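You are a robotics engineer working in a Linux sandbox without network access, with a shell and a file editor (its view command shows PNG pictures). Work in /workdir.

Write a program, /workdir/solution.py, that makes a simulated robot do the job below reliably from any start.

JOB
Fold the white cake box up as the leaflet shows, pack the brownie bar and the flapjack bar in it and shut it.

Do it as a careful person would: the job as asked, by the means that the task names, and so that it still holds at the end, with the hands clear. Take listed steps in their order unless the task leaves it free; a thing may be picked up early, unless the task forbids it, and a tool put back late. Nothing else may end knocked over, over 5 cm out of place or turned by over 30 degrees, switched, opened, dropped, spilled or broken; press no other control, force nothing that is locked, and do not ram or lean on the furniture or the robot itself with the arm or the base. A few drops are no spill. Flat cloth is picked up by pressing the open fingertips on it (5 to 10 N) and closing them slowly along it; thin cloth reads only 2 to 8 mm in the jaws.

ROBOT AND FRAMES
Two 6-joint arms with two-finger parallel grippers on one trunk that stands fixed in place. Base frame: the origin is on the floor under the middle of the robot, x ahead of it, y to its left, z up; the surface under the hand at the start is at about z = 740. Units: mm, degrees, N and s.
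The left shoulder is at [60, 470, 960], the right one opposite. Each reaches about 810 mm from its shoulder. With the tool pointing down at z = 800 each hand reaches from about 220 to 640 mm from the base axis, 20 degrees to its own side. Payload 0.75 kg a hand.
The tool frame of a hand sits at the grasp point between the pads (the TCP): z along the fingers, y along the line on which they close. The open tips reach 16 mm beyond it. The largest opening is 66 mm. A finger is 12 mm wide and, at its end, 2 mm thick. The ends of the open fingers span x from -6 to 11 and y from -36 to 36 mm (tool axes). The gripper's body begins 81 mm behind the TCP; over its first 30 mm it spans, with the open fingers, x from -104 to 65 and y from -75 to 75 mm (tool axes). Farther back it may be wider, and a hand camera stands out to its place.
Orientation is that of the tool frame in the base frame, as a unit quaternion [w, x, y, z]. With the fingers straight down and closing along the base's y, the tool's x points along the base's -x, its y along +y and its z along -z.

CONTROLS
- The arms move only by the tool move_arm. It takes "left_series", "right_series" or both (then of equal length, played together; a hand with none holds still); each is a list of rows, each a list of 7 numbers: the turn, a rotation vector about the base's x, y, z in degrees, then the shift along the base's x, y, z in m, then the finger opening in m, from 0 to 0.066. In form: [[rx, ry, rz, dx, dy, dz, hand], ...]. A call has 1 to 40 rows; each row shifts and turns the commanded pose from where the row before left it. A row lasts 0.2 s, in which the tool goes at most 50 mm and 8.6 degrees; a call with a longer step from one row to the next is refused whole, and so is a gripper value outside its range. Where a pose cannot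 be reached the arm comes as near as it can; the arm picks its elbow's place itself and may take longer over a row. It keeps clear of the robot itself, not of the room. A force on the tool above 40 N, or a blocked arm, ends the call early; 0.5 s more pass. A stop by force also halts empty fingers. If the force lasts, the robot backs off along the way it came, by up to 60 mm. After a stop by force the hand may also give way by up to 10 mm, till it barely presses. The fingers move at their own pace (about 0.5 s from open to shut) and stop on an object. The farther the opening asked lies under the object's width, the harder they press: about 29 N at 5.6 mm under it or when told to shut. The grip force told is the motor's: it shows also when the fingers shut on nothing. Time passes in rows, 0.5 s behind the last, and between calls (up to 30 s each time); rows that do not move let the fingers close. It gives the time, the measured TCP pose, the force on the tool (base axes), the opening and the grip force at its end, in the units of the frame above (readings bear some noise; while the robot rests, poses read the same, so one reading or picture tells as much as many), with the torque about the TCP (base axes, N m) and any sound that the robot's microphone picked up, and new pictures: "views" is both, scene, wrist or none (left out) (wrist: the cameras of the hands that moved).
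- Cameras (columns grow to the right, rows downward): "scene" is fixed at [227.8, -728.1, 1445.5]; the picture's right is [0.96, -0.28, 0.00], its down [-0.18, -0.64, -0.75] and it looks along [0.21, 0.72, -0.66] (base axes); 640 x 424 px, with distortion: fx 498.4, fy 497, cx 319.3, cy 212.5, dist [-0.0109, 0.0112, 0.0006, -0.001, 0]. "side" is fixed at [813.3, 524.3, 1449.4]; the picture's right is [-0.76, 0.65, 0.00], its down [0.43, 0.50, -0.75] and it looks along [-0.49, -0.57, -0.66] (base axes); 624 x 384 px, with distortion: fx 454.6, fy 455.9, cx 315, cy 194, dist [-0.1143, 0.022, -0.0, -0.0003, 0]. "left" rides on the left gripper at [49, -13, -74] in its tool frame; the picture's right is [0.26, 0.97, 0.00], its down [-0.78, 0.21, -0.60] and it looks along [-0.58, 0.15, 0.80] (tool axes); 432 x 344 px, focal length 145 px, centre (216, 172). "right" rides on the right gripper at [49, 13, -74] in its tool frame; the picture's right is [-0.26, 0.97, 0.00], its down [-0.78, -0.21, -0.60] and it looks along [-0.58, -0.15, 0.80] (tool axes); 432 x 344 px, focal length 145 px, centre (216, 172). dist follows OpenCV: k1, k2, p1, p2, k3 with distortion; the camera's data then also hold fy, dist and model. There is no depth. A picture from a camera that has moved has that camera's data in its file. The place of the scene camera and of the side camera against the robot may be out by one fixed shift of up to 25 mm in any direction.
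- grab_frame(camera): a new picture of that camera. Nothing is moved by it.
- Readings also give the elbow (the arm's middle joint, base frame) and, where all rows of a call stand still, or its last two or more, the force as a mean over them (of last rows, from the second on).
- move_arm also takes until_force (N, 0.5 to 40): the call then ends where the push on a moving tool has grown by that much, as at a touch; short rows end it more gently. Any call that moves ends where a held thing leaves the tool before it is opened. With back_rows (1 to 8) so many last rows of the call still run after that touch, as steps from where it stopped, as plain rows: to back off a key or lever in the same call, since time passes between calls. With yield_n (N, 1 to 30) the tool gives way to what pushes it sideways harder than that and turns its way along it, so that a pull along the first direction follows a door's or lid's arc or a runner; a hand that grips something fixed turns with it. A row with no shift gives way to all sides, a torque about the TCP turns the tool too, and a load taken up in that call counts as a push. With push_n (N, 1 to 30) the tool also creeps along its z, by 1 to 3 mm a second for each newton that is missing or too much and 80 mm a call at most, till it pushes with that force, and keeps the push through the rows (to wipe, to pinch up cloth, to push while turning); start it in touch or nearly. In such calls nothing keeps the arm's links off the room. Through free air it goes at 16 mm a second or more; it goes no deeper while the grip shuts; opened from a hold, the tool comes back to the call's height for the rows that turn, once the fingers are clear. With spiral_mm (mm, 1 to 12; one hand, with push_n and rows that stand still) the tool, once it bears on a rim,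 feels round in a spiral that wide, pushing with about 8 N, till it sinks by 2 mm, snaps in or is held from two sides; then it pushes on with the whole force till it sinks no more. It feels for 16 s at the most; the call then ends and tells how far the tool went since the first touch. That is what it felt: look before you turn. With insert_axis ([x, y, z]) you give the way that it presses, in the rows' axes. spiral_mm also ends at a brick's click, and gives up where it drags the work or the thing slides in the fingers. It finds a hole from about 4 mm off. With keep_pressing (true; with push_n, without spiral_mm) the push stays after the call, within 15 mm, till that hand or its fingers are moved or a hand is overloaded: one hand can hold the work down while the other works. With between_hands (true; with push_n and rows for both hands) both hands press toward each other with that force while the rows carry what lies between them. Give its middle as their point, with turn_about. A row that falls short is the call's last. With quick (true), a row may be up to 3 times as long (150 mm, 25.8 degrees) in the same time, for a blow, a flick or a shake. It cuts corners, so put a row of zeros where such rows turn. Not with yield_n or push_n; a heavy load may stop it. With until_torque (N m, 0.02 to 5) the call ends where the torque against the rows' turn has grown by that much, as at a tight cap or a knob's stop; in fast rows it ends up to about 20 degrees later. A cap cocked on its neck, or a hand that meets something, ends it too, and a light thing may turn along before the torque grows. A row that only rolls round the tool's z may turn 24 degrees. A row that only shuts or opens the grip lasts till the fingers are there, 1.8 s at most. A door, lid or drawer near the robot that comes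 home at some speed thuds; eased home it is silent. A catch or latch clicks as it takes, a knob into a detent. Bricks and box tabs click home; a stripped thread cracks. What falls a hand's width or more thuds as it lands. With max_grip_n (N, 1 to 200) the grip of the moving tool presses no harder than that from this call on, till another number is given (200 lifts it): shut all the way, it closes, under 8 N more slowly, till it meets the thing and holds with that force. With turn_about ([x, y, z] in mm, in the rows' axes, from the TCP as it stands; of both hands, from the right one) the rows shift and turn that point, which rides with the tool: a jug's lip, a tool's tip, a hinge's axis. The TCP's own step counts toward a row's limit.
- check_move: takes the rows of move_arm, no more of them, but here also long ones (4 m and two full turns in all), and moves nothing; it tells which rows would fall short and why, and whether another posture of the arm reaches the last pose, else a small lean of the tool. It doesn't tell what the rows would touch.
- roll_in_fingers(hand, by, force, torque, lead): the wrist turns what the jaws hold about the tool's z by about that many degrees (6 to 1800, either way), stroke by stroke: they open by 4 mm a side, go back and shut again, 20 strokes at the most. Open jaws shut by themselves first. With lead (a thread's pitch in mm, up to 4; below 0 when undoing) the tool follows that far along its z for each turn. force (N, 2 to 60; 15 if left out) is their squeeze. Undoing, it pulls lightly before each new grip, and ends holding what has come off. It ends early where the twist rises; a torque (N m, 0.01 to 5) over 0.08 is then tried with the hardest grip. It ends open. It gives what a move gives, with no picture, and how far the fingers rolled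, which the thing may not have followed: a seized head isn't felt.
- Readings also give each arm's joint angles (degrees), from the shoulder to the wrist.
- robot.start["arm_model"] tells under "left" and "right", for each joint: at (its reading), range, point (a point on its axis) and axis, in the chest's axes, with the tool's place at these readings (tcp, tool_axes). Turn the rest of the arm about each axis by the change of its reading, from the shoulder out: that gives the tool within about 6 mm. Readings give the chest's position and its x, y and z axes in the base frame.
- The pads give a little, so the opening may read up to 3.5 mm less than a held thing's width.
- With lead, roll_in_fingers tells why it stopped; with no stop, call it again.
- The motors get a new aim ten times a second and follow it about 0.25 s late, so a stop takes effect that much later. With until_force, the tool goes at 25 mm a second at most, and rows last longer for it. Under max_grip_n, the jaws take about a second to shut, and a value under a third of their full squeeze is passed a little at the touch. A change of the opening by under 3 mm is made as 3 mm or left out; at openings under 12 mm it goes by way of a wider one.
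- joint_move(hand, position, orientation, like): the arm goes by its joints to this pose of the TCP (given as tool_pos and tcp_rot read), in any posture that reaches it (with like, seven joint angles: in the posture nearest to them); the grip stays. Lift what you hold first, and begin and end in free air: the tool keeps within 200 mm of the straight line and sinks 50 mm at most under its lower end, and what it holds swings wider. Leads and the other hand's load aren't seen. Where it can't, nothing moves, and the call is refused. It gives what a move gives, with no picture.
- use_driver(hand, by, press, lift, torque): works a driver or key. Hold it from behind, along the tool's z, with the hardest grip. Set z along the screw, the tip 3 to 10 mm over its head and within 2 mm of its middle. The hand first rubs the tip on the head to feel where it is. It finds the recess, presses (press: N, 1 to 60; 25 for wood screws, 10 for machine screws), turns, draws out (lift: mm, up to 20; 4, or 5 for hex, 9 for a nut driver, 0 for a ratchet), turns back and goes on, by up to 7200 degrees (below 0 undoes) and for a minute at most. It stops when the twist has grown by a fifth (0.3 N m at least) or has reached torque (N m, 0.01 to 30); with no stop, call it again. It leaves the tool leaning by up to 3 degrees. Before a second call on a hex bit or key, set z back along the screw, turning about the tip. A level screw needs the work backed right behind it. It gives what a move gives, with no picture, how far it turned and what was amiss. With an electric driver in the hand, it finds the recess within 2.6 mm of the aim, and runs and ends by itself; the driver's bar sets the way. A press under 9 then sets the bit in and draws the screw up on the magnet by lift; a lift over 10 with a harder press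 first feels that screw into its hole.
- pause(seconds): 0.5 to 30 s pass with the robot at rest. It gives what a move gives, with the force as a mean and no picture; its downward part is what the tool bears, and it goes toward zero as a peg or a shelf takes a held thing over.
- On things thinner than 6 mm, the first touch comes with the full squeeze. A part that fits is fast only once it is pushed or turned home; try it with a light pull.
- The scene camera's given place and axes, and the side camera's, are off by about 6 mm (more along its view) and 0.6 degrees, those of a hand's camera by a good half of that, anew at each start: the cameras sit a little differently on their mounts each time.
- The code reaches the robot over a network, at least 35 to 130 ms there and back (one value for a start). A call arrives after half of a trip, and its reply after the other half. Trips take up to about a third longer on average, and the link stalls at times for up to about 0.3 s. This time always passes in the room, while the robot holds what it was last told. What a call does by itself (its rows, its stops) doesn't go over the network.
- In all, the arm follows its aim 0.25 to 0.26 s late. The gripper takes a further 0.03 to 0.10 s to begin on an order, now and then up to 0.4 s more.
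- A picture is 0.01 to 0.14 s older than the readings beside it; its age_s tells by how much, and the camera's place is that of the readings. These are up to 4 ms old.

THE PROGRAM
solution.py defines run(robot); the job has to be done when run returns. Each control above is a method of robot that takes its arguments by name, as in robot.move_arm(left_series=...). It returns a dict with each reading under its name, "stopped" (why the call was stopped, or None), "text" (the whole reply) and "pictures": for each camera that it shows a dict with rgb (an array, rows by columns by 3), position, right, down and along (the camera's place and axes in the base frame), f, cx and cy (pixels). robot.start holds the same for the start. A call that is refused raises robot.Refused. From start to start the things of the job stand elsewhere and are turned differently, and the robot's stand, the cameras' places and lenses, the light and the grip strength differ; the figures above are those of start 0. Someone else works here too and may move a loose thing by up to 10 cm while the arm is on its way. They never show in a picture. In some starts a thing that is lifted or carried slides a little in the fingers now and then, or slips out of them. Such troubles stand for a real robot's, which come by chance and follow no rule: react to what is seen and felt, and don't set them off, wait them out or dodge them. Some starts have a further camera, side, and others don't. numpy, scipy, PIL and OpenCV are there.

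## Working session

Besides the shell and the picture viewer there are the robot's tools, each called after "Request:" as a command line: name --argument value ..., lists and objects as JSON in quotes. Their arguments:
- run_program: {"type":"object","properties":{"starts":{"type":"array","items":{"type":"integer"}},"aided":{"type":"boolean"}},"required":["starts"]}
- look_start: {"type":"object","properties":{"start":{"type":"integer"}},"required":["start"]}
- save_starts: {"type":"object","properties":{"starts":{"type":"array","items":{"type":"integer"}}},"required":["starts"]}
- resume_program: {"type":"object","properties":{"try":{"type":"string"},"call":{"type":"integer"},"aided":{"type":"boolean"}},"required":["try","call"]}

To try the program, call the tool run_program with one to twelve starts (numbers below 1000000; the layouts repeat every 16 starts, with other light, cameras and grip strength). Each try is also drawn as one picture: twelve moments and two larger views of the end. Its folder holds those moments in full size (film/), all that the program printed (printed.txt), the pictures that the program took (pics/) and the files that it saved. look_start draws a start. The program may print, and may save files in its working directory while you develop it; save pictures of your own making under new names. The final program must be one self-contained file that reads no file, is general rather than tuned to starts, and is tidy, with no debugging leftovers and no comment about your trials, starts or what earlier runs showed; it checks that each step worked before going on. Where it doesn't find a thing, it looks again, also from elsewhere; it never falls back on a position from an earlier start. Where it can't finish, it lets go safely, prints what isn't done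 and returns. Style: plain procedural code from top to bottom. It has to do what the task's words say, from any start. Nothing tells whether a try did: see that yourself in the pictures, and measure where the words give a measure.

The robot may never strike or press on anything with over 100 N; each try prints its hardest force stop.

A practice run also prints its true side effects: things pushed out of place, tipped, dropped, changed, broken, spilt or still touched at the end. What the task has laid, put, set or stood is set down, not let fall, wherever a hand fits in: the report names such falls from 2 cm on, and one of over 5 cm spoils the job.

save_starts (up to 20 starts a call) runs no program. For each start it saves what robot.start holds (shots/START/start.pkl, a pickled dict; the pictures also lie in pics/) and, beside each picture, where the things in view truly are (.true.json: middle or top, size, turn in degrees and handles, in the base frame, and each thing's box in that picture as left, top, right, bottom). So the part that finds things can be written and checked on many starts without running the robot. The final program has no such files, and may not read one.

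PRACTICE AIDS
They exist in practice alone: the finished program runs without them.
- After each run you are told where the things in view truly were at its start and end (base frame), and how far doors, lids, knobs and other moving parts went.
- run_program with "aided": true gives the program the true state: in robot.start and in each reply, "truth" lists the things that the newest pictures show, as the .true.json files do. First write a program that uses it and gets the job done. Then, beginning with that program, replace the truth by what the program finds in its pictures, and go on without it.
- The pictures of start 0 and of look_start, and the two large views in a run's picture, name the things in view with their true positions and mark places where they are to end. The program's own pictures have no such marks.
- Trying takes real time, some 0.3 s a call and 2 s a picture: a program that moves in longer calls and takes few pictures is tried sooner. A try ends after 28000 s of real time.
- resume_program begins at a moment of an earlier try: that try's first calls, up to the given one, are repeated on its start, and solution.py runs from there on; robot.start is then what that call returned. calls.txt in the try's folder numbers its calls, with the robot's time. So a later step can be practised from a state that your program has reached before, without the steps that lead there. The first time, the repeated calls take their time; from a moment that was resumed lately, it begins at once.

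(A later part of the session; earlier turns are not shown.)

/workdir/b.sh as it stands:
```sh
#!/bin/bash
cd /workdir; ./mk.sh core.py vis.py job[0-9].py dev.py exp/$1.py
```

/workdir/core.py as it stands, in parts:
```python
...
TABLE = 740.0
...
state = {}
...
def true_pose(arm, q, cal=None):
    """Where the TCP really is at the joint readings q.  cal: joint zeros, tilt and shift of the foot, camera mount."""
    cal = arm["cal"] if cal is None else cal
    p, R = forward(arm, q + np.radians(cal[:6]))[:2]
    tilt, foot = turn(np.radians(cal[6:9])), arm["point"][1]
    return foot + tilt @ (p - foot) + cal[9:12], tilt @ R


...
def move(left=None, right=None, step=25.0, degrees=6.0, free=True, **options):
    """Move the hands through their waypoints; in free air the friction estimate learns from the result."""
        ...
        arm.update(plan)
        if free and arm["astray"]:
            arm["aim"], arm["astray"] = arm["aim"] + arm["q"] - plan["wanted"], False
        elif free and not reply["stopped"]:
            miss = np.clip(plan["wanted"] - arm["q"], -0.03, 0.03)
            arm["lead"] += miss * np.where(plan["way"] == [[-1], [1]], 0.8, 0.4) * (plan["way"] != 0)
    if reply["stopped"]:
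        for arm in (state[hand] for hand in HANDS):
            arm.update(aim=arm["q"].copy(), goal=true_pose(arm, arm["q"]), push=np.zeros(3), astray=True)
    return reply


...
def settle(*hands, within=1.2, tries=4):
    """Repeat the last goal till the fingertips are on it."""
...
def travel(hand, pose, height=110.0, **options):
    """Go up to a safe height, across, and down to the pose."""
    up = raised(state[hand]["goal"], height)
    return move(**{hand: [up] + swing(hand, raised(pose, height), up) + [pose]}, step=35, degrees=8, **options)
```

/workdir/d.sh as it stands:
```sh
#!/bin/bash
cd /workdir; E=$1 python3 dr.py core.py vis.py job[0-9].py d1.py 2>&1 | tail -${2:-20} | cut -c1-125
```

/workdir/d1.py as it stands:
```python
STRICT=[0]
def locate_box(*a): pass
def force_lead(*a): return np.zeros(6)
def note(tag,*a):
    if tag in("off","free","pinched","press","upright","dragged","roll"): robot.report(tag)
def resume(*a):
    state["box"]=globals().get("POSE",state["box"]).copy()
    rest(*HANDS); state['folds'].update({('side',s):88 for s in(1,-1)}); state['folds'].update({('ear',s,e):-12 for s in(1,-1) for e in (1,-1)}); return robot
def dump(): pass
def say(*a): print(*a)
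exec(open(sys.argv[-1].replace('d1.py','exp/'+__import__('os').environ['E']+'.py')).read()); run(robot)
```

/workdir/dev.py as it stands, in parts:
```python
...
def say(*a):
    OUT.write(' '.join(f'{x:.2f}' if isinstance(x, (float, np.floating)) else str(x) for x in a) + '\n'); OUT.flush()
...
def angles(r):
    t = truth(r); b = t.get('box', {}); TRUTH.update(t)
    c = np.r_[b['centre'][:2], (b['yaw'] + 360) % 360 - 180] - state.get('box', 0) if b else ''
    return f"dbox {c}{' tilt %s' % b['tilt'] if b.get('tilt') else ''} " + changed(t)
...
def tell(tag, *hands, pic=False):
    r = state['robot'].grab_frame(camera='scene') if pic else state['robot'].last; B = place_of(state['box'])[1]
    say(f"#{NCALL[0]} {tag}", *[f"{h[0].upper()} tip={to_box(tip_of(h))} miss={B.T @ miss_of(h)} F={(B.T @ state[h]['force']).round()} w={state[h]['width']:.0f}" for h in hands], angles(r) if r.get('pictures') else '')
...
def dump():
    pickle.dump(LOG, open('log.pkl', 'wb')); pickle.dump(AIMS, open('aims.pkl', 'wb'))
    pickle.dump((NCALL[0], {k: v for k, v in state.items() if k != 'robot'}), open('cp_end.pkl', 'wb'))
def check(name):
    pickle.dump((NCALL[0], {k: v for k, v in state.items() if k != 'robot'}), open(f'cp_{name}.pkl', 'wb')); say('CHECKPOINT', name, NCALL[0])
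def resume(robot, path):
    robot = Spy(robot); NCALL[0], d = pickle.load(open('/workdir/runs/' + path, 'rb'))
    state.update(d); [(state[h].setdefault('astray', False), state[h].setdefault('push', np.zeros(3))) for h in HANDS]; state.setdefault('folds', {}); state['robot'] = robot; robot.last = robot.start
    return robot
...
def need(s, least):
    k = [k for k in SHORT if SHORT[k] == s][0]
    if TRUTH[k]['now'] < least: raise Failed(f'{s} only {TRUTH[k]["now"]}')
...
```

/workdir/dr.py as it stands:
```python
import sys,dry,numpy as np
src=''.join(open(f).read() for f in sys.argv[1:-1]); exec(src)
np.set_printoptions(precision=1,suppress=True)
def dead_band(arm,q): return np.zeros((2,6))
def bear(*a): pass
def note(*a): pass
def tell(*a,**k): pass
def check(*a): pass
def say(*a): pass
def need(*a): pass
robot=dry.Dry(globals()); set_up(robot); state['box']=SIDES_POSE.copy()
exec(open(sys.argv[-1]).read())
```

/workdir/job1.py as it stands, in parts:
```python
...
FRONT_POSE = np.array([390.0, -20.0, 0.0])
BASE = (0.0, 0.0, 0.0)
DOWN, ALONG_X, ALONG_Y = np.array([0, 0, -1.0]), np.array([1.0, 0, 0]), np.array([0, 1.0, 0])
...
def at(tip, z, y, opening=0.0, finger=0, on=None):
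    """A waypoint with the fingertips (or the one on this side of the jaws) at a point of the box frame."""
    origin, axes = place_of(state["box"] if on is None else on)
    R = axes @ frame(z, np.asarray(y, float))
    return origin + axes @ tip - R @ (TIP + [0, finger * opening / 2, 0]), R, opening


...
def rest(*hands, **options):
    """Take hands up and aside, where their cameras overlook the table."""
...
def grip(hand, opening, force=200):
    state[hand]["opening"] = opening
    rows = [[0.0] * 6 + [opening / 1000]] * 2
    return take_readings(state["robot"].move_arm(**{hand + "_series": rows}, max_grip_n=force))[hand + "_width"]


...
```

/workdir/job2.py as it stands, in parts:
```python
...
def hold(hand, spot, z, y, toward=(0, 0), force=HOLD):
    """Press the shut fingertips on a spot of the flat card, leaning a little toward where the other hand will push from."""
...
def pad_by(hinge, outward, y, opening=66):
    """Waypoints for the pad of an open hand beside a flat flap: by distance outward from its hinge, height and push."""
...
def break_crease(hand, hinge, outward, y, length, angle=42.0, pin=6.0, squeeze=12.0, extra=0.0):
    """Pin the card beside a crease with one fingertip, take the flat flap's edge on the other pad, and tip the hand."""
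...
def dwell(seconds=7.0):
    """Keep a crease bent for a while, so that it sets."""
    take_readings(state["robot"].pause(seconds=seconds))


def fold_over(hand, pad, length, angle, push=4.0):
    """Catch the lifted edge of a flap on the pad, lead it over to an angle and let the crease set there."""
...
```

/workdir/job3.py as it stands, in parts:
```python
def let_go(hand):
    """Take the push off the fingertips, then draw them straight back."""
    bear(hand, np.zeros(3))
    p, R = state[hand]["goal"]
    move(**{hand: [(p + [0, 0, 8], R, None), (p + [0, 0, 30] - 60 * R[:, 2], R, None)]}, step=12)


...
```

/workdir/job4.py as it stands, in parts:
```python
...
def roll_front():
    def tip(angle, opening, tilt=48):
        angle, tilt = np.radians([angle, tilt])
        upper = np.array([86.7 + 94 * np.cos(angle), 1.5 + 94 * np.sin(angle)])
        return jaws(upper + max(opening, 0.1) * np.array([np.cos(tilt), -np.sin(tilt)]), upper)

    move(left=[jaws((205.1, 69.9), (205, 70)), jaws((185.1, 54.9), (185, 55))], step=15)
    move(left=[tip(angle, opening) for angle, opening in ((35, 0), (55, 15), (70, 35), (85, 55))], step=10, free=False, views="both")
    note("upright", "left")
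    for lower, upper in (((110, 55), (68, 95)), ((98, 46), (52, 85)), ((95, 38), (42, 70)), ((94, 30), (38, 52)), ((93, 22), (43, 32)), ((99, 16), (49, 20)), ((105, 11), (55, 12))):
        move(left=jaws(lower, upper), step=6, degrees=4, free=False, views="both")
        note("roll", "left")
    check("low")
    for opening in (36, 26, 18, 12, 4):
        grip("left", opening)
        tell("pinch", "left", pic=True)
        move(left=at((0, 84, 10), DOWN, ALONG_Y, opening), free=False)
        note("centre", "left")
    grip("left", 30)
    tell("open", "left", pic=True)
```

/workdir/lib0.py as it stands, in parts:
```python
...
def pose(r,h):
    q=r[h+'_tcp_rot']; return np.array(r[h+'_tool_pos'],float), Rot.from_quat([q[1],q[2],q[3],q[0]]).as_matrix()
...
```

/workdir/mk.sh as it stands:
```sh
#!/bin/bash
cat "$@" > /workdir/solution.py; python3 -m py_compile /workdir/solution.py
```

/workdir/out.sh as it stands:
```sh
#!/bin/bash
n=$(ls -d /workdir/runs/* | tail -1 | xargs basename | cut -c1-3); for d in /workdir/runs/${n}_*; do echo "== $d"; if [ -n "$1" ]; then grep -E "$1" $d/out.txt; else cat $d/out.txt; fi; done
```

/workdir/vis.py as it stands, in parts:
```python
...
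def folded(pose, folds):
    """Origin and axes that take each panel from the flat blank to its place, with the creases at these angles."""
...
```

Request:
resume_program --try "048_start13" --call 303 --aided true

```text
start 13: the program ran to its end; ended at 610 s after 20 calls; force stops 0; side effects: cake box is still touched; picture: runs/049_start13/film.png
truly, at the start (base frame, mm): white cake box middle [364.0, -102.0, 742.0], turned 156.0 degrees; brownie bar middle [355.0, 180.0, 749.0], turned 138.0 degrees; white cake box inside top [363.0, -104.0, 743.0], turned 156.0 degrees; flapjack bar middle [493.0, 163.0, 749.0], turned 89.0 degrees; white cake box back wall middle [318.0, -206.0, 742.0], turned to -0.0 degrees (shut 90.0, open 0.0); white cake box right side middle [264.0, -59.0, 742.0], turned to 0.0 degrees (shut 90.0, open 0.0); white cake box right back ear middle [220.0, -162.0, 742.0], turned to 0.0 degrees (shut 90.0, open 0.0); white cake box left side middle [463.0, -146.0, 742.0], turned to -0.0 degrees (shut 90.0, open 0.0); white cake box front wall middle [409.0, 2.0, 742.0], turned to -0.0 degrees (shut 90.0, open 0.0); white cake box left back ear middle [418.0, -249.0, 742.0], turned to 0.0 degrees (shut 90.0, open 0.0); white cake box right front ear middle [310.0, 44.0, 742.0], turned to -0.0 degrees (shut 90.0, open 0.0); white cake box wall top middle [421.0, 29.0, 742.0], turned to 0.0 degrees (shut 90.0, open 0.0); white cake box lid middle [275.0, -305.0, 741.0], turned to 0.0 degrees (shut 90.0, open 0.0); white cake box left front ear middle [508.0, -42.0, 742.0], turned to 0.0 degrees (shut 90.0, open 0.0); white cake box right lid wing middle [184.0, -269.0, 742.0], turned to 0.0 degrees (shut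 90.0, open 0.0); white cake box inner wall middle [433.0, 56.0, 742.0], turned to 0.0 degrees (shut 90.0, open 0.0)
truly, at the end (base frame, mm): white cake box middle [387.0, -29.0, 741.0], turned 177.0 degrees; brownie bar middle [473.0, 296.0, 749.0], turned 81.0 degrees; white cake box inside top [387.0, -30.0, 743.0], turned 177.0 degrees; flapjack bar middle [328.0, 292.0, 749.0], turned 89.0 degrees; white cake box inner wall middle [391.0, 51.0, 770.0], turned to 103.9 degrees (shut 90.0, open 0.0); white cake box front wall middle [392.0, 58.0, 768.0], turned to 89.7 degrees (shut 90.0, open 0.0); white cake box wall top middle [392.0, 55.0, 795.0], turned to 75.0 degrees (shut 90.0, open 0.0); white cake box right front ear middle [340.0, 57.0, 768.0], turned to 89.6 degrees (shut 90.0, open 0.0); white cake box right back ear middle [331.0, -111.0, 768.0], turned to 86.4 degrees (shut 90.0, open 0.0); white cake box left back ear middle [436.0, -116.0, 769.0], turned to 87.0 degrees (shut 90.0, open 0.0); white cake box back wall middle [381.0, -142.0, 742.0], turned to 0.1 degrees (shut 90.0, open 0.0); white cake box right side middle [306.0, -25.0, 768.0], turned to 90.3 degrees (shut 90.0, open 0.0); white cake box left side middle [469.0, -33.0, 768.0], turned to 88.6 degrees (shut 90.0, open 0.0); white cake box lid middle [376.0, -250.0, 742.0], turned to -0.1 degrees (shut 90.0, open 0.0); white cake box left lid wing middle [473.0, -258.0, 742.0], turned to 0.1 degrees (shut 90.0, open 0.0); white cake box right lid wing middle [278.0, -248.0, 742.0], turned to 0.1 degrees (shut 90.0, open 0.0)
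truly, parts that move: white cake box back wall turns from 90 (shut) to 0 (open) degrees: -0 at the start, -0 to 0.2 on the way, 0.1 at the end; white cake box right side turns from 90 (shut) to 0 (open) degrees: 0 at the start, 0 to 90.3 on the way, 90.3 at the end; white cake box right back ear turns from 90 (shut) to 0 (open) degrees: 0 at the start, 0 to 86.4 on the way, 86.4 at the end; white cake box left side turns from 90 (shut) to 0 (open) degrees: -0 at the start, -0 to 90 on the way, 88.6 at the end; white cake box front wall turns from 90 (shut) to 0 (open) degrees: -0 at the start, -0 to 90.5 on the way, 89.7 at the end; white cake box left back ear turns from 90 (shut) to 0 (open) degrees: 0 at the start, 0 to 87 on the way, 87 at the end; white cake box right front ear turns from 90 (shut) to 0 (open) degrees: -0 at the start, -0 to 90.1 on the way, 89.6 at the end; white cake box wall top turns from 90 (shut) to 0 (open) degrees: 0 at the start, 0 to 98 on the way, 75 at the end
```

```bash
cd /workdir && ./out.sh
```

```text
== /workdir/runs/049_start13
#306 pinch L tip=[ 0.5 84.7 14.7] miss=[0.5 0.7 4.7] F=[1. 2. 3.] w=8 dbox [-1.3  2.3 -0.4] RS=90 LS=90 RFE=90 RBE=86 LBE=87 FW=90 WT=70 IW=110
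#308 open L tip=[ 0.9 82.2 14.6] miss=[ 0.9 -1.8  4.6] F=[ 0. -1.  0.] w=30 dbox [-1.3  2.3 -0.4] IW=109
#311 pinch L tip=[ 1.6 84.2 14.5] miss=[1.6 0.2 4.5] F=[-4.  7.  3.] w=8 dbox [-1.3  2.3 -0.4] IW=110
#313 open L tip=[ 1.6 84.2 14.5] miss=[1.6 0.2 4.5] F=[-2.  1.  1.] w=30 dbox [-1.3  2.3 -0.4] IW=109
#316 pinch L tip=[ 1.6 84.5 14.5] miss=[1.6 0.5 4.5] F=[-0. -0.  1.] w=8 dbox [-1.3  2.3 -0.4] WT=71
#318 open L tip=[ 1.6 84.4 14.5] miss=[1.6 0.4 4.5] F=[-2.  1.  1.] w=30 dbox [-1.3  2.3 -0.4] WT=70
#321 pinch L tip=[ 1.5 84.7 14.5] miss=[1.5 0.7 4.5] F=[ 1. -1.  0.] w=8 dbox [-1.3  2.3 -0.4] LS=89 WT=74 IW=107
#323 open L tip=[ 1.5 84.7 14.5] miss=[1.5 0.7 4.5] F=[-2.  2.  0.] w=30 dbox [-1.3  2.3 -0.4] WT=75 IW=104
```

```bash
cd /workdir && python3 - <<'E'
s=open('core.py').read()
s=s.replace("""            arm.update(aim=arm["q"].copy(), goal=true_pose(arm, arm["q"]), push=np.zeros(3), astray=True)
""","""            arm.update(aim=arm["q"].copy(), goal=true_pose(arm, arm["q"]), push=np.zeros(3), astray=True,
                       lead=arm["lead"] - arm["lead"].mean(0))
""")
open('core.py','w').write(s)
s=open('job4.py').read()
i=s.index('    check("low")')
s=s[:i]+'''    check("low")
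    for _ in range(5):
        move(left=at((0, 80, 11), DOWN, ALONG_Y, 50), free=False)
        width = grip("left", 0)
        tell("pinch", "left", pic=True)
        grip("left", 45)
        tell("open", "left", pic=True)
        if width < 11:
            break
    move(left=[at((0, 82, 75), DOWN, ALONG_Y, 45), at((0, 82, 75), DOWN, ALONG_X, 0)], step=15)
    for x in (0, -45, 45):
        move(left=[at((x, 82, 66), DOWN, ALONG_X)])
        reply = move(left=[at((x, 82, 57), DOWN, ALONG_X), (*at((x, 82, 55), DOWN, ALONG_X), 20 * DOWN)], step=4, free=False, views="both")
        tell("press", "left"); say([k for k in reply], reply["text"][-600:])
        move(left=[at((x, 82, 57), DOWN, ALONG_X), at((x, 82, 68), DOWN, ALONG_X)], step=4, free=False, views="both")
        tell("off", "left")
'''
open('job4.py','w').write(s)
E
./b.sh e25
```

```text
(no output)
```

Request:
resume_program --try "047_start13" --call 277 --aided true

```text
start 13: the program ran to its end; ended at 609 s after 34 calls; force stops 0; side effects: cake box is still touched; picture: runs/050_start13/film.png
truly, at the start (base frame, mm): white cake box middle [364.0, -102.0, 742.0], turned 156.0 degrees; brownie bar middle [355.0, 180.0, 749.0], turned 138.0 degrees; white cake box inside top [363.0, -104.0, 743.0], turned 156.0 degrees; flapjack bar middle [493.0, 163.0, 749.0], turned 89.0 degrees; white cake box back wall middle [318.0, -206.0, 742.0], turned to -0.0 degrees (shut 90.0, open 0.0); white cake box right side middle [264.0, -59.0, 742.0], turned to 0.0 degrees (shut 90.0, open 0.0); white cake box right back ear middle [220.0, -162.0, 742.0], turned to 0.0 degrees (shut 90.0, open 0.0); white cake box left side middle [463.0, -146.0, 742.0], turned to -0.0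 degrees (shut 90.0, open 0.0); white cake box front wall middle [409.0, 2.0, 742.0], turned to -0.0 degrees (shut 90.0, open 0.0); white cake box left back ear middle [418.0, -249.0, 742.0], turned to 0.0 degrees (shut 90.0, open 0.0); white cake box right front ear middle [310.0, 44.0, 742.0], turned to -0.0 degrees (shut 90.0, open 0.0); white cake box wall top middle [421.0, 29.0, 742.0], turned to 0.0 degrees (shut 90.0, open 0.0); white cake box lid middle [275.0, -305.0, 741.0], turned to 0.0 degrees (shut 90.0, open 0.0); white cake box left front ear middle [508.0, -42.0, 742.0], turned to 0.0 degrees (shut 90.0, open 0.0); white cake box right lid wing middle [184.0, -269.0, 742.0], turned to 0.0 degrees (shut 90.0, open 0.0); white cake box inner wall middle [433.0, 56.0, 742.0], turned to 0.0 degrees (shut 90.0, open 0.0)
truly, at the end (base frame, mm): white cake box middle [388.0, -31.0, 741.0], turned 177.0 degrees; brownie bar middle [473.0, 296.0, 749.0], turned 81.0 degrees; white cake box inside top [388.0, -32.0, 743.0], turned 177.0 degrees; flapjack bar middle [328.0, 292.0, 749.0], turned 89.0 degrees; white cake box inner wall middle [393.0, 64.0, 797.0], turned to 59.8 degrees (shut 90.0, open 0.0); white cake box left back ear middle [435.0, -118.0, 768.0], turned to 87.0 degrees (shut 90.0, open 0.0); white cake box right back ear middle [331.0, -113.0, 768.0], turned to 86.4 degrees (shut 90.0, open 0.0); white cake box wall top middle [394.0, 90.0, 785.0], turned to 52.0 degrees (shut 90.0, open 0.0); white cake box back wall middle [381.0, -144.0, 742.0], turned to 0.0 degrees (shut 90.0, open 0.0); white cake box front wall middle [393.0, 73.0, 762.0], turned to 49.2 degrees (shut 90.0, open 0.0); white cake box right side middle [307.0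, -26.0, 768.0], turned to 90.5 degrees (shut 90.0, open 0.0); white cake box left side middle [469.0, -35.0, 768.0], turned to 90.0 degrees (shut 90.0, open 0.0); white cake box right front ear middle [340.0, 56.0, 768.0], turned to 87.8 degrees (shut 90.0, open 0.0); white cake box lid middle [376.0, -252.0, 742.0], turned to -0.0 degrees (shut 90.0, open 0.0); white cake box left lid wing middle [473.0, -260.0, 742.0], turned to 0.1 degrees (shut 90.0, open 0.0); white cake box right lid wing middle [278.0, -250.0, 742.0], turned to 0.1 degrees (shut 90.0, open 0.0)
truly, parts that move: white cake box back wall turns from 90 (shut) to 0 (open) degrees: -0 at the start, -0 to 0.1 on the way, 0 at the end; white cake box right side turns from 90 (shut) to 0 (open) degrees: 0 at the start, 0 to 90.5 on the way, 90.5 at the end; white cake box right back ear turns from 90 (shut) to 0 (open) degrees: 0 at the start, 0 to 86.4 on the way, 86.4 at the end; white cake box left side turns from 90 (shut) to 0 (open) degrees: -0 at the start, -0 to 90.5 on the way, 90 at the end; white cake box front wall turns from 90 (shut) to 0 (open) degrees: -0 at the start, -0 to 90.5 on the way, 49.2 at the end; white cake box left back ear turns from 90 (shut) to 0 (open) degrees: 0 at the start, 0 to 87 on the way, 87 at the end; white cake box right front ear turns from 90 (shut) to 0 (open) degrees: -0 at the start, -0 to 90.1 on the way, 87.8 at the end; white cake box wall top turns from 90 (shut) to 0 (open) degrees: 0 at the start, 0 to 98 on the way, 52 at the end
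```

```bash
cd /workdir && ./out.sh | tail -n +9 | cut -c1-900
```

```text
#286 roll L tip=[ 0.7 77.6 17.6] miss=[ 0.7 -2.4  6.1] F=[-10.  12.   6.] w=51 dbox [-1.3  1.3 -0.4] IW=45
CHECKPOINT low 286
#289 pinch L tip=[-0.3 77.7 15.6] miss=[-0.3 -2.3  4.6] F=[-1.  0.  6.] w=21 dbox [-1.3  2.3 -0.4] FW=89 WT=93 IW=69
#291 open L tip=[-0.3 77.6 15.7] miss=[-0.3 -2.4  4.7] F=[-2.  1.  1.] w=45 dbox [-1.3  2.3 -0.4] WT=89 IW=60
#294 pinch L tip=[ 1.2 80.7 16. ] miss=[1.2 0.7 5. ] F=[ 4. -1. -0.] w=15 dbox [-1.3  1.3 -0.4] FW=90 WT=70 IW=102
#296 open L tip=[ 1.6 79.8 15.9] miss=[ 1.6 -0.2  4.9] F=[ 3. -1. -3.] w=46 dbox [-0.3  1.3 -0.4] FW=87 IW=82
#299 pinch L tip=[ 0.3 82.5 11.1] miss=[0.3 2.5 0.1] F=[-7.  8.  7.] w=8 dbox [-0.3  0.3 -0.4] FW=90 WT=69 IW=111
#301 open L tip=[ 0.2 82.4 11.2] miss=[0.2 2.4 0.2] F=[-1.  0.  1.] w=45 dbox [-0.3  0.3 -0.4] FW=88 IW=89
#304 press L tip=[-0.3 83.  55.6] miss=[-0.3  1.   0.6] F=[ 6. -6. 24.] w=0 dbox [-0.3  0.3 -0.4] RFE=88 FW=52 WT=55 IW=66
['stopped', 'text', 't', 'left_tool_pos', 'left_tcp_rot', 'left_wrist_force', 'left_ft_torque', 'left_width', 'left_grip_force', 'left_joint angles', 'left_elbow', 'right_tool_pos', 'right_tcp_rot', 'right_wrist_force', 'right_ft_torque', 'right_width', 'right_grip_force', 'right_joint angles', 'right_elbow', "left joints allow a turn about the tool's z of", 'chest position', 'chest axes', 'truth', 'pictures'] left_width: 0.0
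left_grip_force: 25.8
left_joint angles: [52.8, 46.1, 0.0, 66.0, -1.8, 67.6, -38.7]
left_elbow: [216.2, 264.9, 1125.1]
right_tool_pos: [390.8, -66.3, 760.3]
right_tcp_rot: [-0.209, 0.694, 0.657, 0.205]
right_wrist_force: [1.5, 0.0, 23.6]
right_ft_torque: [0.11, -0.01, 0.17]
right_width: 0.0
right_grip_force: 25.2
right_joint angles: [41.6, 40.5, 0.0, 97.7, 56.8, 29.6, 87.1]
right_elbow: [240.1, -311.0, 1148.9]
left joints allow a turn about the tool's z of: [130.0, -210.0]
chest position: [-0.2, -0.0, 960.0]
chest axes: [[1.0, 0.0, 0.0005], [0.0, 1.0, 0.0], [-0.0005, 0.0, 1.0]]
#305 off L tip=[-0.6 84.7 67.1] miss=[-0.6  2.7 -0.9] F=[ 1. -0. -8.] w=0 dbox [-0.3  0.3 -0.4] WT=54 IW=60
#307 press L tip=[-45.2  81.6  55.8] miss=[-0.2 -0.4  0.8] F=[ 8. -8. 25.] w=0 dbox [-0.3  0.3 -0.4] FW=50 IW=68
['stopped', 'text', 't', 'left_tool_pos', 'left_tcp_rot', 'left_wrist_force', 'left_ft_torque', 'left_width', 'left_grip_force', 'left_joint angles', 'left_elbow', 'right_tool_pos', 'right_tcp_rot', 'right_wrist_force', 'right_ft_torque', 'right_width', 'right_grip_force', 'right_joint angles', 'right_elbow', "left joints allow a turn about the tool's z of", 'chest position', 'chest axes', 'truth', 'pictures'] eft_width: 0.0
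left_grip_force: 25.6
left_joint angles: [56.7, 40.3, 0.0, 76.9, -1.6, 61.9, -36.0]
left_elbow: [190.9, 270.1, 1149.9]
right_tool_pos: [390.8, -66.2, 760.3]
right_tcp_rot: [-0.209, 0.694, 0.657, 0.205]
right_wrist_force: [1.3, -1.2, 24.4]
right_ft_torque: [0.06, -0.03, 0.14]
right_width: 0.0
right_grip_force: 24.5
right_joint angles: [41.6, 40.5, 0.0, 97.7, 56.8, 29.6, 87.1]
right_elbow: [240.1, -311.0, 1148.9]
left joints allow a turn about the tool's z of: [140.0, -210.0]
chest position: [-0.2, -0.0, 960.0]
chest axes: [[1.0, 0.0, 0.0005], [0.0, 1.0, 0.0], [-0.0005, 0.0, 1.0]]
#308 off L tip=[-44.3  85.3  67.4] miss=[ 0.7  3.3 -0.6] F=[ 0.  0. -8.] w=0 dbox [-0.3  0.3 -0.4] FW=49 IW=60
#310 press L tip=[44.8 80.5 55.6] miss=[-0.2 -1.5  0.6] F=[ 14. -15.  28.] w=0 dbox [-0.3  0.3 -0.4] FW=50 WT=52 IW=70
['stopped', 'text', 't', 'left_tool_pos', 'left_tcp_rot', 'left_wrist_force', 'left_ft_torque', 'left_width', 'left_grip_force', 'left_joint angles', 'left_elbow', 'right_tool_pos', 'right_tcp_rot', 'right_wrist_force', 'right_ft_torque', 'right_width', 'right_grip_force', 'right_joint angles', 'right_elbow', "left joints allow a turn about the tool's z of", 'chest position', 'chest axes', 'truth', 'pictures'] left_width: 0.0
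left_grip_force: 25.6
left_joint angles: [49.4, 53.2, 0.0, 52.1, -1.6, 73.8, -42.5]
left_elbow: [239.9, 260.2, 1091.9]
right_tool_pos: [390.8, -66.2, 760.3]
right_tcp_rot: [-0.209, 0.695, 0.657, 0.205]
right_wrist_force: [1.7, -0.3, 23.7]
right_ft_torque: [0.15, 0.01, 0.17]
right_width: 0.0
right_grip_force: 24.9
right_joint angles: [41.6, 40.5, 0.0, 97.7, 56.8, 29.5, 87.1]
right_elbow: [240.1, -311.0, 1148.9]
left joints allow a turn about the tool's z of: [130.0, -210.0]
chest position: [-0.3, -0.0, 960.0]
chest axes: [[1.0, 0.0, 0.0006], [0.0, 1.0, 0.0], [-0.0006, 0.0, 1.0]]
#311 off L tip=[47.2 82.  70.7] miss=[ 2.2 -0.   2.7] F=[-1. -0. -7.] w=0 dbox [-0.3  0.3 -0.4] FW=49 IW=60
```

```bash
cd /workdir && python3 - <<'E'
s=open('job4.py').read()
i=s.index('    check("low")')
s=s[:i]+'''    check("low")
    seat_tabs()


def seat_tabs():
    for _ in range(6):
        grip("left", 45)
        move(left=at((0, 80, 14), DOWN, ALONG_Y, 45), free=False)
        width = grip("left", 0)
        tell("pinch", "left", pic=True)
        if width < 11:
            break
    grip("left", 0, 12)
    tell("eased", "left", pic=True)
    move(left=[(*at((0, 83, 12), DOWN, ALONG_Y), 20 * DOWN), (*at((0, 83, 5), DOWN, ALONG_Y), 24 * DOWN)], step=2, free=False, views="both")
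    tell("down", "left")
    bear("left", np.zeros(3))
    grip("left", 30)
    tell("open", "left", pic=True)
    move(left=[at((0, 82, 75), DOWN, ALONG_Y, 30), at((0, 82, 75), DOWN, ALONG_X, 0)], step=15)
    for x in (0, -45, 45):
        move(left=[at((x, 82, 66), DOWN, ALONG_X)])
        reply = move(left=[at((x, 82, 57), DOWN, ALONG_X), (*at((x, 82, 55), DOWN, ALONG_X), 20 * DOWN)], step=4, free=False, views="both")
        tell("press", "left")
        move(left=[at((x, 82, 57), DOWN, ALONG_X), at((x, 82, 68), DOWN, ALONG_X)], step=4, free=False, views="both")
        tell("off", "left")
'''
open('job4.py','w').write(s)
E
cat > exp/e26.py <<'E'
POSE=FRONT_POSE
def run(robot):
    robot=resume(robot,'050_start13/cp_low.pkl'); STRICT[0]=3
    try:
        seat_tabs()
    except Failed as e: say('FAILED',e)
    finally: dump()
E
./b.sh e26
```

```text
(no output)
```

Request:
resume_program --try "050_start13" --call 286 --aided true

```text
start 13: the program ran to its end; ended at 617 s after 32 calls; force stops 0; side effects: cake box is still touched; picture: runs/051_start13/film.png
truly, at the start (base frame, mm): white cake box middle [364.0, -102.0, 742.0], turned 156.0 degrees; brownie bar middle [355.0, 180.0, 749.0], turned 138.0 degrees; white cake box inside top [363.0, -104.0, 743.0], turned 156.0 degrees; flapjack bar middle [493.0, 163.0, 749.0], turned 89.0 degrees; white cake box back wall middle [318.0, -206.0, 742.0], turned to -0.0 degrees (shut 90.0, open 0.0); white cake box right side middle [264.0, -59.0, 742.0], turned to 0.0 degrees (shut 90.0, open 0.0); white cake box right back ear middle [220.0, -162.0, 742.0], turned to 0.0 degrees (shut 90.0, open 0.0); white cake box left side middle [463.0, -146.0, 742.0], turned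 to -0.0 degrees (shut 90.0, open 0.0); white cake box front wall middle [409.0, 2.0, 742.0], turned to -0.0 degrees (shut 90.0, open 0.0); white cake box left back ear middle [418.0, -249.0, 742.0], turned to 0.0 degrees (shut 90.0, open 0.0); white cake box right front ear middle [310.0, 44.0, 742.0], turned to -0.0 degrees (shut 90.0, open 0.0); white cake box wall top middle [421.0, 29.0, 742.0], turned to 0.0 degrees (shut 90.0, open 0.0); white cake box lid middle [275.0, -305.0, 741.0], turned to 0.0 degrees (shut 90.0, open 0.0); white cake box left front ear middle [508.0, -42.0, 742.0], turned to 0.0 degrees (shut 90.0, open 0.0); white cake box right lid wing middle [184.0, -269.0, 742.0], turned to 0.0 degrees (shut 90.0, open 0.0); white cake box inner wall middle [433.0, 56.0, 742.0], turned to 0.0 degrees (shut 90.0, open 0.0)
truly, at the end (base frame, mm): white cake box middle [387.0, -29.0, 741.0], turned 177.0 degrees; brownie bar middle [473.0, 296.0, 749.0], turned 81.0 degrees; white cake box inside top [387.0, -31.0, 743.0], turned 177.0 degrees; flapjack bar middle [328.0, 292.0, 749.0], turned 89.0 degrees; white cake box wall top middle [391.0, 54.0, 794.0], turned to 90.5 degrees (shut 90.0, open 0.0); white cake box inner wall middle [391.0, 50.0, 768.0], turned to 88.7 degrees (shut 90.0, open 0.0); white cake box left back ear middle [435.0, -116.0, 768.0], turned to 87.0 degrees (shut 90.0, open 0.0); white cake box front wall middle [391.0, 58.0, 768.0], turned to 89.5 degrees (shut 90.0, open 0.0); white cake box right back ear middle [331.0, -112.0, 768.0], turned to 86.4 degrees (shut 90.0, open 0.0); white cake box back wall middle [381.0, -142.0, 742.0], turned to 0.1 degrees (shut 90.0, open 0.0); white cake box left side middle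 [468.0, -33.0, 768.0], turned to 89.9 degrees (shut 90.0, open 0.0); white cake box right side middle [306.0, -25.0, 768.0], turned to 90.3 degrees (shut 90.0, open 0.0); white cake box right front ear middle [339.0, 57.0, 768.0], turned to 89.6 degrees (shut 90.0, open 0.0); white cake box lid middle [376.0, -250.0, 742.0], turned to -0.1 degrees (shut 90.0, open 0.0); white cake box left lid wing middle [474.0, -258.0, 742.0], turned to 0.1 degrees (shut 90.0, open 0.0); white cake box right lid wing middle [279.0, -249.0, 742.0], turned to 0.1 degrees (shut 90.0, open 0.0)
truly, parts that move: white cake box back wall turns from 90 (shut) to 0 (open) degrees: -0 at the start, -0 to 0.1 on the way, 0.1 at the end; white cake box right side turns from 90 (shut) to 0 (open) degrees: 0 at the start, 0 to 90.3 on the way, 90.3 at the end; white cake box right back ear turns from 90 (shut) to 0 (open) degrees: 0 at the start, 0 to 86.4 on the way, 86.4 at the end; white cake box left side turns from 90 (shut) to 0 (open) degrees: -0 at the start, -0 to 90 on the way, 89.9 at the end; white cake box front wall turns from 90 (shut) to 0 (open) degrees: -0 at the start, -0 to 90.5 on the way, 89.5 at the end; white cake box left back ear turns from 90 (shut) to 0 (open) degrees: 0 at the start, 0 to 87 on the way, 87 at the end; white cake box right front ear turns from 90 (shut) to 0 (open) degrees: -0 at the start, -0 to 90.1 on the way, 89.6 at the end; white cake box wall top turns from 90 (shut) to 0 (open) degrees: 0 at the start, 0 to 98 on the way, 90.5 at the end
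```

```bash
cd /workdir && ./out.sh | cut -c1-300
```

```text
== /workdir/runs/051_start13
#290 pinch L tip=[-0.7 77.7 17.7] miss=[-0.7 -2.3  3.7] F=[-1. -1.  6.] w=21 dbox [-1.3  1.3 -0.4] RS=90 LS=90 RFE=90 RBE=86 LBE=87 FW=89 WT=95 IW=66
#294 pinch L tip=[ 0.2 78.4 18.1] miss=[ 0.2 -1.6  4.1] F=[ 3. -8. -0.] w=20 dbox [-1.3  1.3 -0.4] WT=88 IW=74
#298 pinch L tip=[-0.3 79.6 16.2] miss=[-0.3 -0.4  2.2] F=[-10.  12.   6.] w=18 dbox [-1.3  2.3 -0.4] FW=90 WT=79 IW=88
#302 pinch L tip=[-0.4 84.3 14.4] miss=[-0.4  4.3  0.4] F=[-9. 12.  8.] w=8 dbox [-1.3  2.3 -0.4] WT=69 IW=111
#304 eased L tip=[-0.2 84.2 14.3] miss=[-0.2  4.2  0.3] F=[ 3. -1. 10.] w=8 dbox [-1.3  2.3 -0.4] 
  TEXT 305 heard: click, click
#305 down L tip=[-1.7 84.1  2.3] miss=[-1.7  1.1 -2.7] F=[-4.  3. 21.] w=9 dbox [-1.3  2.3 -0.4] WT=81 IW=99
#308 open L tip=[-1.8 84.4  4.2] miss=[ 0.1 -0.2  1.7] F=[-7.  9. -1.] w=30 dbox [-1.3  2.3 -0.4] IW=98
#311 press L tip=[-0.5 82.4 55.6] miss=[-0.5  0.4  0.6] F=[ 5. -5. 25.] w=0 dbox [-1.3  2.3 -0.4] WT=90 IW=89
#312 off L tip=[-0.9 84.4 65.8] miss=[-0.9  2.4 -2.2] F=[-1.  1. -7.] w=0 dbox [-1.3  2.3 -0.4] 
#314 press L tip=[-45.2  83.3  55.4] miss=[-0.2  1.3  0.4] F=[ 5. -7. 24.] w=0 dbox [-1.3  2.3 -0.4] 
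#315 off L tip=[-46.2  84.5  65.6] miss=[-1.2  2.5 -2.4] F=[ 0.  1. -7.] w=0 dbox [-1.3  2.3 -0.4] 
#317 press L tip=[44.6 82.7 55.2] miss=[-0.4  0.7  0.2] F=[-10.   9.  20.] w=0 dbox [-1.3  2.3 -0.4] 
#318 off L tip=[45.6 82.8 67.9] miss=[ 0.6  0.8 -0.1] F=[ 2. -2. -7.] w=0 dbox [-1.3  2.3 -0.4] 
```

```bash
cd /workdir && cat dry.py | head -70; cat > job5.py <<'E'


LID_POSE = np.array([390.0, 100.0, 0.0])


def on_panel(name, point, **folds):
    """Where a point of the flat blank lies in the box frame with some creases at other angles."""
    origin, axes = folded(BASE, {**state["folds"], **folds})[name]
    return origin + axes @ point - [0, 0, TABLE]


def shift_box(goal):
    """Take the box by its front wall and slide it to a pose."""
    travel("left", at((0, 83.4, 75), DOWN, ALONG_Y, 40), 90)
    settle("left", within=2)
    move(left=at((0, 83.4, 30), DOWN, ALONG_Y, 40), step=10)
    width = grip("left", 0, 15)
    note("front gripped", width)
    state["box"] = goal.copy()
    move(left=at((0, 83.4, 30), DOWN, ALONG_Y), step=10, degrees=3)
    settle("left", within=2)
    tell("shifted", "left", pic=True)
    grip("left", 40)
    move(left=at((0, 83.4, 90), DOWN, ALONG_Y, 40), step=15)
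    locate_box()


def loosen_lid():
    for side in (-1, 1):
        break_crease("right", (side * 77.1, -245), (side, 0), -ALONG_X, 45.3, 40, extra=12 * (side > 0))
        need("RW" if side < 0 else "LW", 5)
        state["folds"]["wing", side] = 16
        locate_box(("wing", side))
    break_crease("right", (0, -303), (0, -1), ALONG_Y, 44.9, 36)
    need("LF", 5)
    state["folds"]["flap"] = 14
    locate_box("flap")


def raise_back():
    def under(back, depth=20):
        point = on_panel("flap", (0, depth - 347.9, -1), back=back, lid=min(20, 0.6 * back))
        return at(np.maximum(point, [0, -400, 1]), (0, 1, -1), ALONG_Y, 52, -1)

    hold("left", (0, 0), (0.1, -0.65, -1), -ALONG_X)
    travel("right", at((0, -360, 25), (0, 1, -1), ALONG_Y, 52, -1), 75)
    move(right=[at((0, -358, 2), (0, 1, -1), ALONG_Y, 52, -1), at((0, -338, 1), (0, 1, -1), ALONG_Y, 52, -1)], step=8, free=False, views="both")
    note("under", "right")
    for arc in ((4, 10, 20), (30, 40, 50, 60), (70, 80, 90)):
        move(right=[under(a) for a in arc], step=15, free=False, views="both")
        note("up", "right")
    move(right=[under(70), under(50), under(40, -25)], step=25, free=False, views="both")
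    note("free", "right")
    state["folds"].update(back=43, lid=8)


def lay_back():
    def over(back, force=0):
        return *at(on_panel("lid", (0, -285, 3), back=back, lid=0), (0, 0.2 * (back < 30), -1), ALONG_X), force * DOWN

    travel("right", over(75)[:3], 290)
    move(right=[over(a) for a in (65, 55, 45, 35, 25, 15, 5, 0)] + [over(0, 14)], step=15, free=False, views="both")
    note("laid", "right")
    dwell()
    let_go("left")
    tell("tray", "left", pic=True)
    hold("left", (0, -185), (0.1, -0.55, -1), -ALONG_X)
    let_go("right")
    tell("held", "left", pic=True)


def fold_flaps():
    for side in (-1, 1):
        fold_over("right", pad_by((side * 77.1, -268), (side, 0), ALONG_X), 45.3, 160, 7)
        state["folds"]["wing", side] = 92
E
cat > exp/e27.py <<'E'
POSE=FRONT_POSE
def run(robot):
    robot=resume(robot,'051_start13/cp_end.pkl'); STRICT[0]=2
    try:
        state['folds'].update(front=90,top=90,inner=90)
        let_go('right'); rest('right'); shift_box(LID_POSE); rest('left'); check('shifted'); loosen_lid(); check('loose')
        raise_back(); check('back'); lay_back(); check('laid'); fold_flaps()
    except Failed as e: say('FAILED',e)
    finally: dump()
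E
sed -i 's/if tag in("off","free","pinched","press","upright","dragged","roll")/if tag in("off","free","pinched","press","upright","dragged","roll","up","laid","under","lid","flap")/' d1.py; ./d.sh e27 30
```

```text
# offline kinematic stand-in for the robot, with a rough clearance model
import pickle,sys,numpy as np
def hand_balls(p,R,w):
    B=[]
    for s in(-1,1):
        for z,r in((13,3),(5,6),(-8,9),(-25,13),(-45,17),(-68,21)): B.append((3,s*(w/2+r),z,r))
    for y in range(-60,61,20): B.append((0,y,-97,20))
    for y in(-14,14): B+=[(50,y,-84,19),(30,y,-100,16),(-92,y,-115,22),(-60,y,-115,16)]
    for z in(-125,-160,-200): B.append((0,0,z,36))
    B=np.array(B,float); return p+B[:,:3]@R.T,B[:,3]
def balls(g,hand,q=None,w=None):
    arm=g['state'][hand]; q=arm['q'] if q is None else q; p,R=g['true_pose'](arm,q); P=g['forward'](arm,q)[2]
    c,r=hand_balls(p,R,arm['opening'] if w is None else w); t=np.linspace(0,1,7)[:,None]
    return np.vstack([c,P[2]+t*(P[4]-P[2])]),np.r_[r,np.full(7,36.)]
def gap(a,b): return (np.linalg.norm(a[0][:,None]-b[0][None],axis=2)-a[1][:,None]-b[1][None]).min()
def room(b):
    c,r=b; body=np.arange(len(r))>=12
    plate=(np.hypot(np.maximum(c[:,0]-190,0),np.maximum(c[:,2]-835,0))-r).min()
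    leaf=(np.maximum((545-c[:,0])*.81+(c[:,2]-740)*.59,c[:,2]-1005)-r).min()
    return plate,leaf,(c[body,2]-740-r[body]).min()
class Dry:
    class Refused(Exception): pass
    def __init__(s,g,st=10):
        s.g=g; s.start=pickle.load(open(f'/workdir/shots/{st}/start.pkl','rb')); s.q=None; s.t=0; s.reset(); s.extra=None
    def reset(s): s.worst=np.full(5,999.); s.q5=999; s.q6=0; s.q3=999; s.q4=0; s.F=0; s.Fv=0
    def report(s,tag):
        print(f'{tag:28s} t={s.t:.0f} hands {s.worst[0]:.0f} plate {s.worst[1]:.0f} leaf {s.worst[2]:.0f} table {s.worst[3]:.0f} extra {s.worst[4]:.0f} q3>{s.q3:.0f} |q4|<{s.q4:.0f} q5>{s.q5:.0f} |q6|<{s.q6:.0f} F {s.F:.0f} {s.Fv}'); s.reset()
    def move_arm(s,left_series=None,right_series=None,**k):
        g=s.g; S=g['state']
        if s.q is None: s.q={h:S[h]['aim'].copy() for h in g['HANDS']}; s.w={h:66. for h in g['HANDS']}
        ser={h:v for h,v in(('left',left_series),('right',right_series)) if v}; n=len(list(ser.values())[0]); s.t+=n*.2+.6; assert n<=40
        cmd={h:g['forward'](S[h],s.q[h])[:2] for h in ser}
        for i in range(n):
            for h,rows in ser.items():
                r=np.array(rows[i]); assert np.linalg.norm(r[:3])<=8.6 and np.linalg.norm(r[3:6])<=.05
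                q0=s.q[h].copy(); cmd[h]=(cmd[h][0]+r[3:6]*1000,g['turn'](np.radians(r[:3]))@cmd[h][1]); s.q[h],e=g['inverse'](S[h],*cmd[h],s.q[h]); s.w[h]=r[6]*1000
                p,R,P,A=g['forward'](S[h],s.q[h]); J=np.vstack([np.cross(A,p-P).T/1000,A.T]); tq=g['gravity'](S[h],s.q[h])
                F=np.linalg.solve(J.T,-np.sign(s.q[h]-q0)*np.radians([0.18,0.45+0.1*abs(tq[1]),0.55,0.2,0.27,0.25])*g['STIFFNESS'])[:3]
                if p[2]<800 and np.linalg.norm(F)>s.F: s.F=np.linalg.norm(F); s.Fv=F.round()
                if e>1: print("SHORT",h,e)
                d=np.degrees(s.q[h]); s.q5=min(s.q5,d[4]); s.q6=max(s.q6,abs(d[5])); s.q3=min(s.q3,d[2]); s.q4=max(s.q4,abs(d[3]))
            b={h:balls(g,h,s.q[h],s.w[h]) for h in s.q}
            for h in ser: s.worst=np.minimum(s.worst,[gap(b['left'],b['right']),*room(b[h]),s.extra(b[h]) if s.extra else 999])
        return s.reply()
    def reply(s):
        g=s.g; r={'stopped':None,'text':'','pictures':{}}
        for h in s.q:
            p,R=g['forward'](g['state'][h],s.q[h])[:2]; x,y,z,w=g['Rotation'].from_matrix(R).as_quat()
            r.update({h+'_tool_pos':p,h+'_tcp_rot':[w,x,y,z],h+'_joint angles':np.insert(np.degrees(s.q[h]),2,0),h+'_width':s.w[h],h+'_wrist_force':[0,0,0],h+'_grip_force':0})
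        return r
    def pause(s,seconds): s.t+=seconds; return s.reply()
    def grab_frame(s,camera): return {'pictures':{}}
off                          t=37 hands 159 plate 20 leaf 121 table 50 extra 999 q3>68 |q4|<24 q5>39 |q6|<59 F 36 [ 21. -28. 
off                          t=50 hands 276 plate 57 leaf 19 table 50 extra 999 q3>60 |q4|<64 q5>31 |q6|<54 F 43 [ 34.  25. -
off                          t=64 hands 304 plate 134 leaf 65 table 57 extra 999 q3>80 |q4|<22 q5>40 |q6|<57 F 33 [ 21.  22. 
press                        t=69 hands 218 plate 110 leaf 122 table 36 extra 999 q3>107 |q4|<68 q5>24 |q6|<97 F 24 [-11.  12
under                        t=76 hands 224 plate 134 leaf 86 table 37 extra 999 q3>95 |q4|<78 q5>44 |q6|<53 F 23 [-13.  -6. 
up                           t=79 hands 256 plate 134 leaf 92 table 46 extra 999 q3>116 |q4|<77 q5>44 |q6|<49 F 23 [ 15.   2.
up                           t=83 hands 181 plate 173 leaf 164 table 168 extra 999 q3>86 |q4|<61 q5>48 |q6|<20 F 0 0
up                           t=85 hands 98 plate 238 leaf 222 table 266 extra 999 q3>54 |q4|<42 q5>50 |q6|<39 F 0 0
free                         t=88 hands 113 plate 232 leaf 216 table 256 extra 999 q3>61 |q4|<47 q5>50 |q6|<36 F 0 0
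FAILED the right hand can't reach [ 390.  -40. 1046.]
```

```bash
cd /workdir && python3 - <<'E'
s=open('job5.py').read()
i=s.index('def raise_back'); j=s.index('def fold_flaps')
s=s[:i]+'''def raise_back():
    def fingers(back, lid, opening, finger):
        point = on_panel("flap", (0, -325, 1.5 + 2.5 * finger), back=back, lid=lid)
        return at(np.maximum(point, [0, -400, 1 + 0.7 * opening * (finger > 0)]), (0, 1, -1), ALONG_Y, opening, finger)

    hold("left", (0, 0), (0.1, -0.65, -1), -ALONG_X)
    travel("right", at((0, -360, 25), (0, 1, -1), ALONG_Y, 40, -1), 75)
    move(right=[at((0, -358, 2), (0, 1, -1), ALONG_Y, 40, -1), at((0, -338, 1), (0, 1, -1), ALONG_Y, 40, -1)], step=8, free=False, views="both")
    note("under", "right")
    for arc in ((4, 10, 20), (30, 40, 50, 60), (70, 80, 90)):
        move(right=[fingers(a, min(20, 0.6 * a), 40, -1) for a in arc], step=15, free=False, views="both")
        note("up", "right")
    move(right=[fingers(70, 12, 40, -1), fingers(55, 8, 40, -1)] + [fingers(a, 0, 40, 1) for a in (45, 35, 25, 15)], step=25, free=False, views="both")
    note("laid", "right")
    move(right=[fingers(8, 0, 16, 1), fingers(0, 0, 16, 1)], step=10, free=False)
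    dwell()
    tell("laid", "right", pic=True)
    let_go("left")
    tell("tray", "left", pic=True)
    hold("left", (0, -185), (0.1, -0.55, -1), -ALONG_X)
    move(right=[at((0, -330, 2), (0, 1, -1), ALONG_Y, 40, -1), at((0, -365, 4), (0, 1, -1), ALONG_Y, 40, -1), at((0, -375, 50), (0, 1, -1), ALONG_Y, 40, -1)], step=15, free=False, views="both")
    note("free", "right")


'''+s[j:]
open('job5.py','w').write(s)
s=open('exp/e27.py').read().replace("check('back'); lay_back(); ","")
open('exp/e27.py','w').write(s)
E
./d.sh e27 30 | tail -9; ./b.sh e27
```

```text
under                        t=76 hands 224 plate 134 leaf 84 table 33 extra 999 q3>95 |q4|<79 q5>44 |q6|<54 F 23 [-13.  -6. 
up                           t=79 hands 261 plate 134 leaf 90 table 42 extra 999 q3>116 |q4|<78 q5>44 |q6|<50 F 23 [ 15.   2.
up                           t=83 hands 177 plate 170 leaf 160 table 161 extra 999 q3>88 |q4|<62 q5>47 |q6|<20 F 0 0
up                           t=85 hands 100 plate 236 leaf 218 table 259 extra 999 q3>57 |q4|<43 q5>50 |q6|<38 F 0 0
laid                         t=90 hands 111 plate 136 leaf 108 table 74 extra 999 q3>64 |q4|<72 q5>46 |q6|<44 F 0 0
press                        t=107 hands 135 plate 110 leaf 79 table 24 extra 999 q3>60 |q4|<79 q5>24 |q6|<138 F 38 [-20.  29
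free                         t=109 hands 116 plate 134 leaf 82 table 29 extra 999 q3>120 |q4|<79 q5>44 |q6|<54 F 23 [ 13.   6
free                         t=137 hands 7 plate 17 leaf 117 table 83 extra 999 q3>102 |q4|<67 q5>34 |q6|<150 F 25 [-18. -15.
free                         t=161 hands 7 plate 67 leaf 15 table 83 extra 999 q3>65 |q4|<5 q5>47 |q6|<144 F 39 [ 32.  20. -1
```

Request:
resume_program --try "051_start13" --call 318 --aided true

```text
start 13: the program ran to its end; ended at 696 s after 49 calls; force stops 0; side effects: none; picture: runs/052_start13/film.png
truly, at the start (base frame, mm): white cake box middle [364.0, -102.0, 742.0], turned 156.0 degrees; brownie bar middle [355.0, 180.0, 749.0], turned 138.0 degrees; white cake box inside top [363.0, -104.0, 743.0], turned 156.0 degrees; flapjack bar middle [493.0, 163.0, 749.0], turned 89.0 degrees; white cake box back wall middle [318.0, -206.0, 742.0], turned to -0.0 degrees (shut 90.0, open 0.0); white cake box right side middle [264.0, -59.0, 742.0], turned to 0.0 degrees (shut 90.0, open 0.0); white cake box right back ear middle [220.0, -162.0, 742.0], turned to 0.0 degrees (shut 90.0, open 0.0); white cake box left side middle [463.0, -146.0, 742.0], turned to -0.0 degrees (shut 90.0, open 0.0); white cake box front wall middle [409.0, 2.0, 742.0], turned to -0.0 degrees (shut 90.0, open 0.0); white cake box left back ear middle [418.0, -249.0, 742.0], turned to 0.0 degrees (shut 90.0, open 0.0); white cake box right front ear middle [310.0, 44.0, 742.0], turned to -0.0 degrees (shut 90.0, open 0.0); white cake box wall top middle [421.0, 29.0, 742.0], turned to 0.0 degrees (shut 90.0, open 0.0); white cake box lid middle [275.0, -305.0, 741.0], turned to 0.0 degrees (shut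 90.0, open 0.0); white cake box left front ear middle [508.0, -42.0, 742.0], turned to 0.0 degrees (shut 90.0, open 0.0); white cake box right lid wing middle [184.0, -269.0, 742.0], turned to 0.0 degrees (shut 90.0, open 0.0); white cake box inner wall middle [433.0, 56.0, 742.0], turned to 0.0 degrees (shut 90.0, open 0.0)
truly, at the end (base frame, mm): white cake box middle [389.0, 105.0, 742.0], turned -180.0 degrees; brownie bar middle [473.0, 296.0, 749.0], turned 81.0 degrees; white cake box inside top [389.0, 103.0, 743.0], turned -180.0 degrees; flapjack bar middle [328.0, 292.0, 749.0], turned 89.0 degrees; white cake box lid flap middle [389.0, -220.0, 742.0], turned to 0.2 degrees (shut 90.0, open 0.0); white cake box lid middle [389.0, -117.0, 741.0], turned to 0.0 degrees (shut 90.0, open 0.0); white cake box left lid wing middle [485.0, -120.0, 748.0], turned to 18.9 degrees (shut 90.0, open 0.0); white cake box right lid wing middle [292.0, -120.0, 747.0], turned to 16.6 degrees (shut 90.0, open 0.0); white cake box back wall middle [389.0, -9.0, 742.0], turned to -0.0 degrees (shut 90.0, open 0.0); white cake box wall top middle [389.0, 188.0, 795.0], turned to 89.4 degrees (shut 90.0, open 0.0); white cake box left back ear middle [441.0, 20.0, 768.0], turned to 86.9 degrees (shut 90.0, open 0.0); white cake box right back ear middle [337.0, 20.0, 768.0], turned to 86.4 degrees (shut 90.0, open 0.0); white cake box front wall middle [389.0, 191.0, 768.0], turned to 89.5 degrees (shut 90.0, open 0.0); white cake box inner wall middle [389.0, 184.0, 768.0], turned to 89.8 degrees (shut 90.0, open 0.0); leaflet middle [663.0, -145.0, 873.0], turned -78.0 degrees; white cake box right side middle [307.0, 105.0, 768.0], turned to 90.3 degrees (shut 90.0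, open 0.0)
truly, parts that move: white cake box back wall turns from 90 (shut) to 0 (open) degrees: -0 at the start, -1.2 to 0.2 on the way, -0 at the end; white cake box right side turns from 90 (shut) to 0 (open) degrees: 0 at the start, 0 to 90.3 on the way, 90.3 at the end; white cake box right back ear turns from 90 (shut) to 0 (open) degrees: 0 at the start, 0 to 86.4 on the way, 86.4 at the end; white cake box left side turns from 90 (shut) to 0 (open) degrees: -0 at the start, -0 to 90 on the way, 89.9 at the end; white cake box front wall turns from 90 (shut) to 0 (open) degrees: -0 at the start, -0 to 90.4 on the way, 89.5 at the end; white cake box left back ear turns from 90 (shut) to 0 (open) degrees: 0 at the start, 0 to 87 on the way, 86.9 at the end; white cake box right front ear turns from 90 (shut) to 0 (open) degrees: -0 at the start, -0 to -0 on the way, -0 at the end; white cake box wall top turns from 90 (shut) to 0 (open) degrees: 0 at the start, 0 to 98 on the way, 89.4 at the end
```

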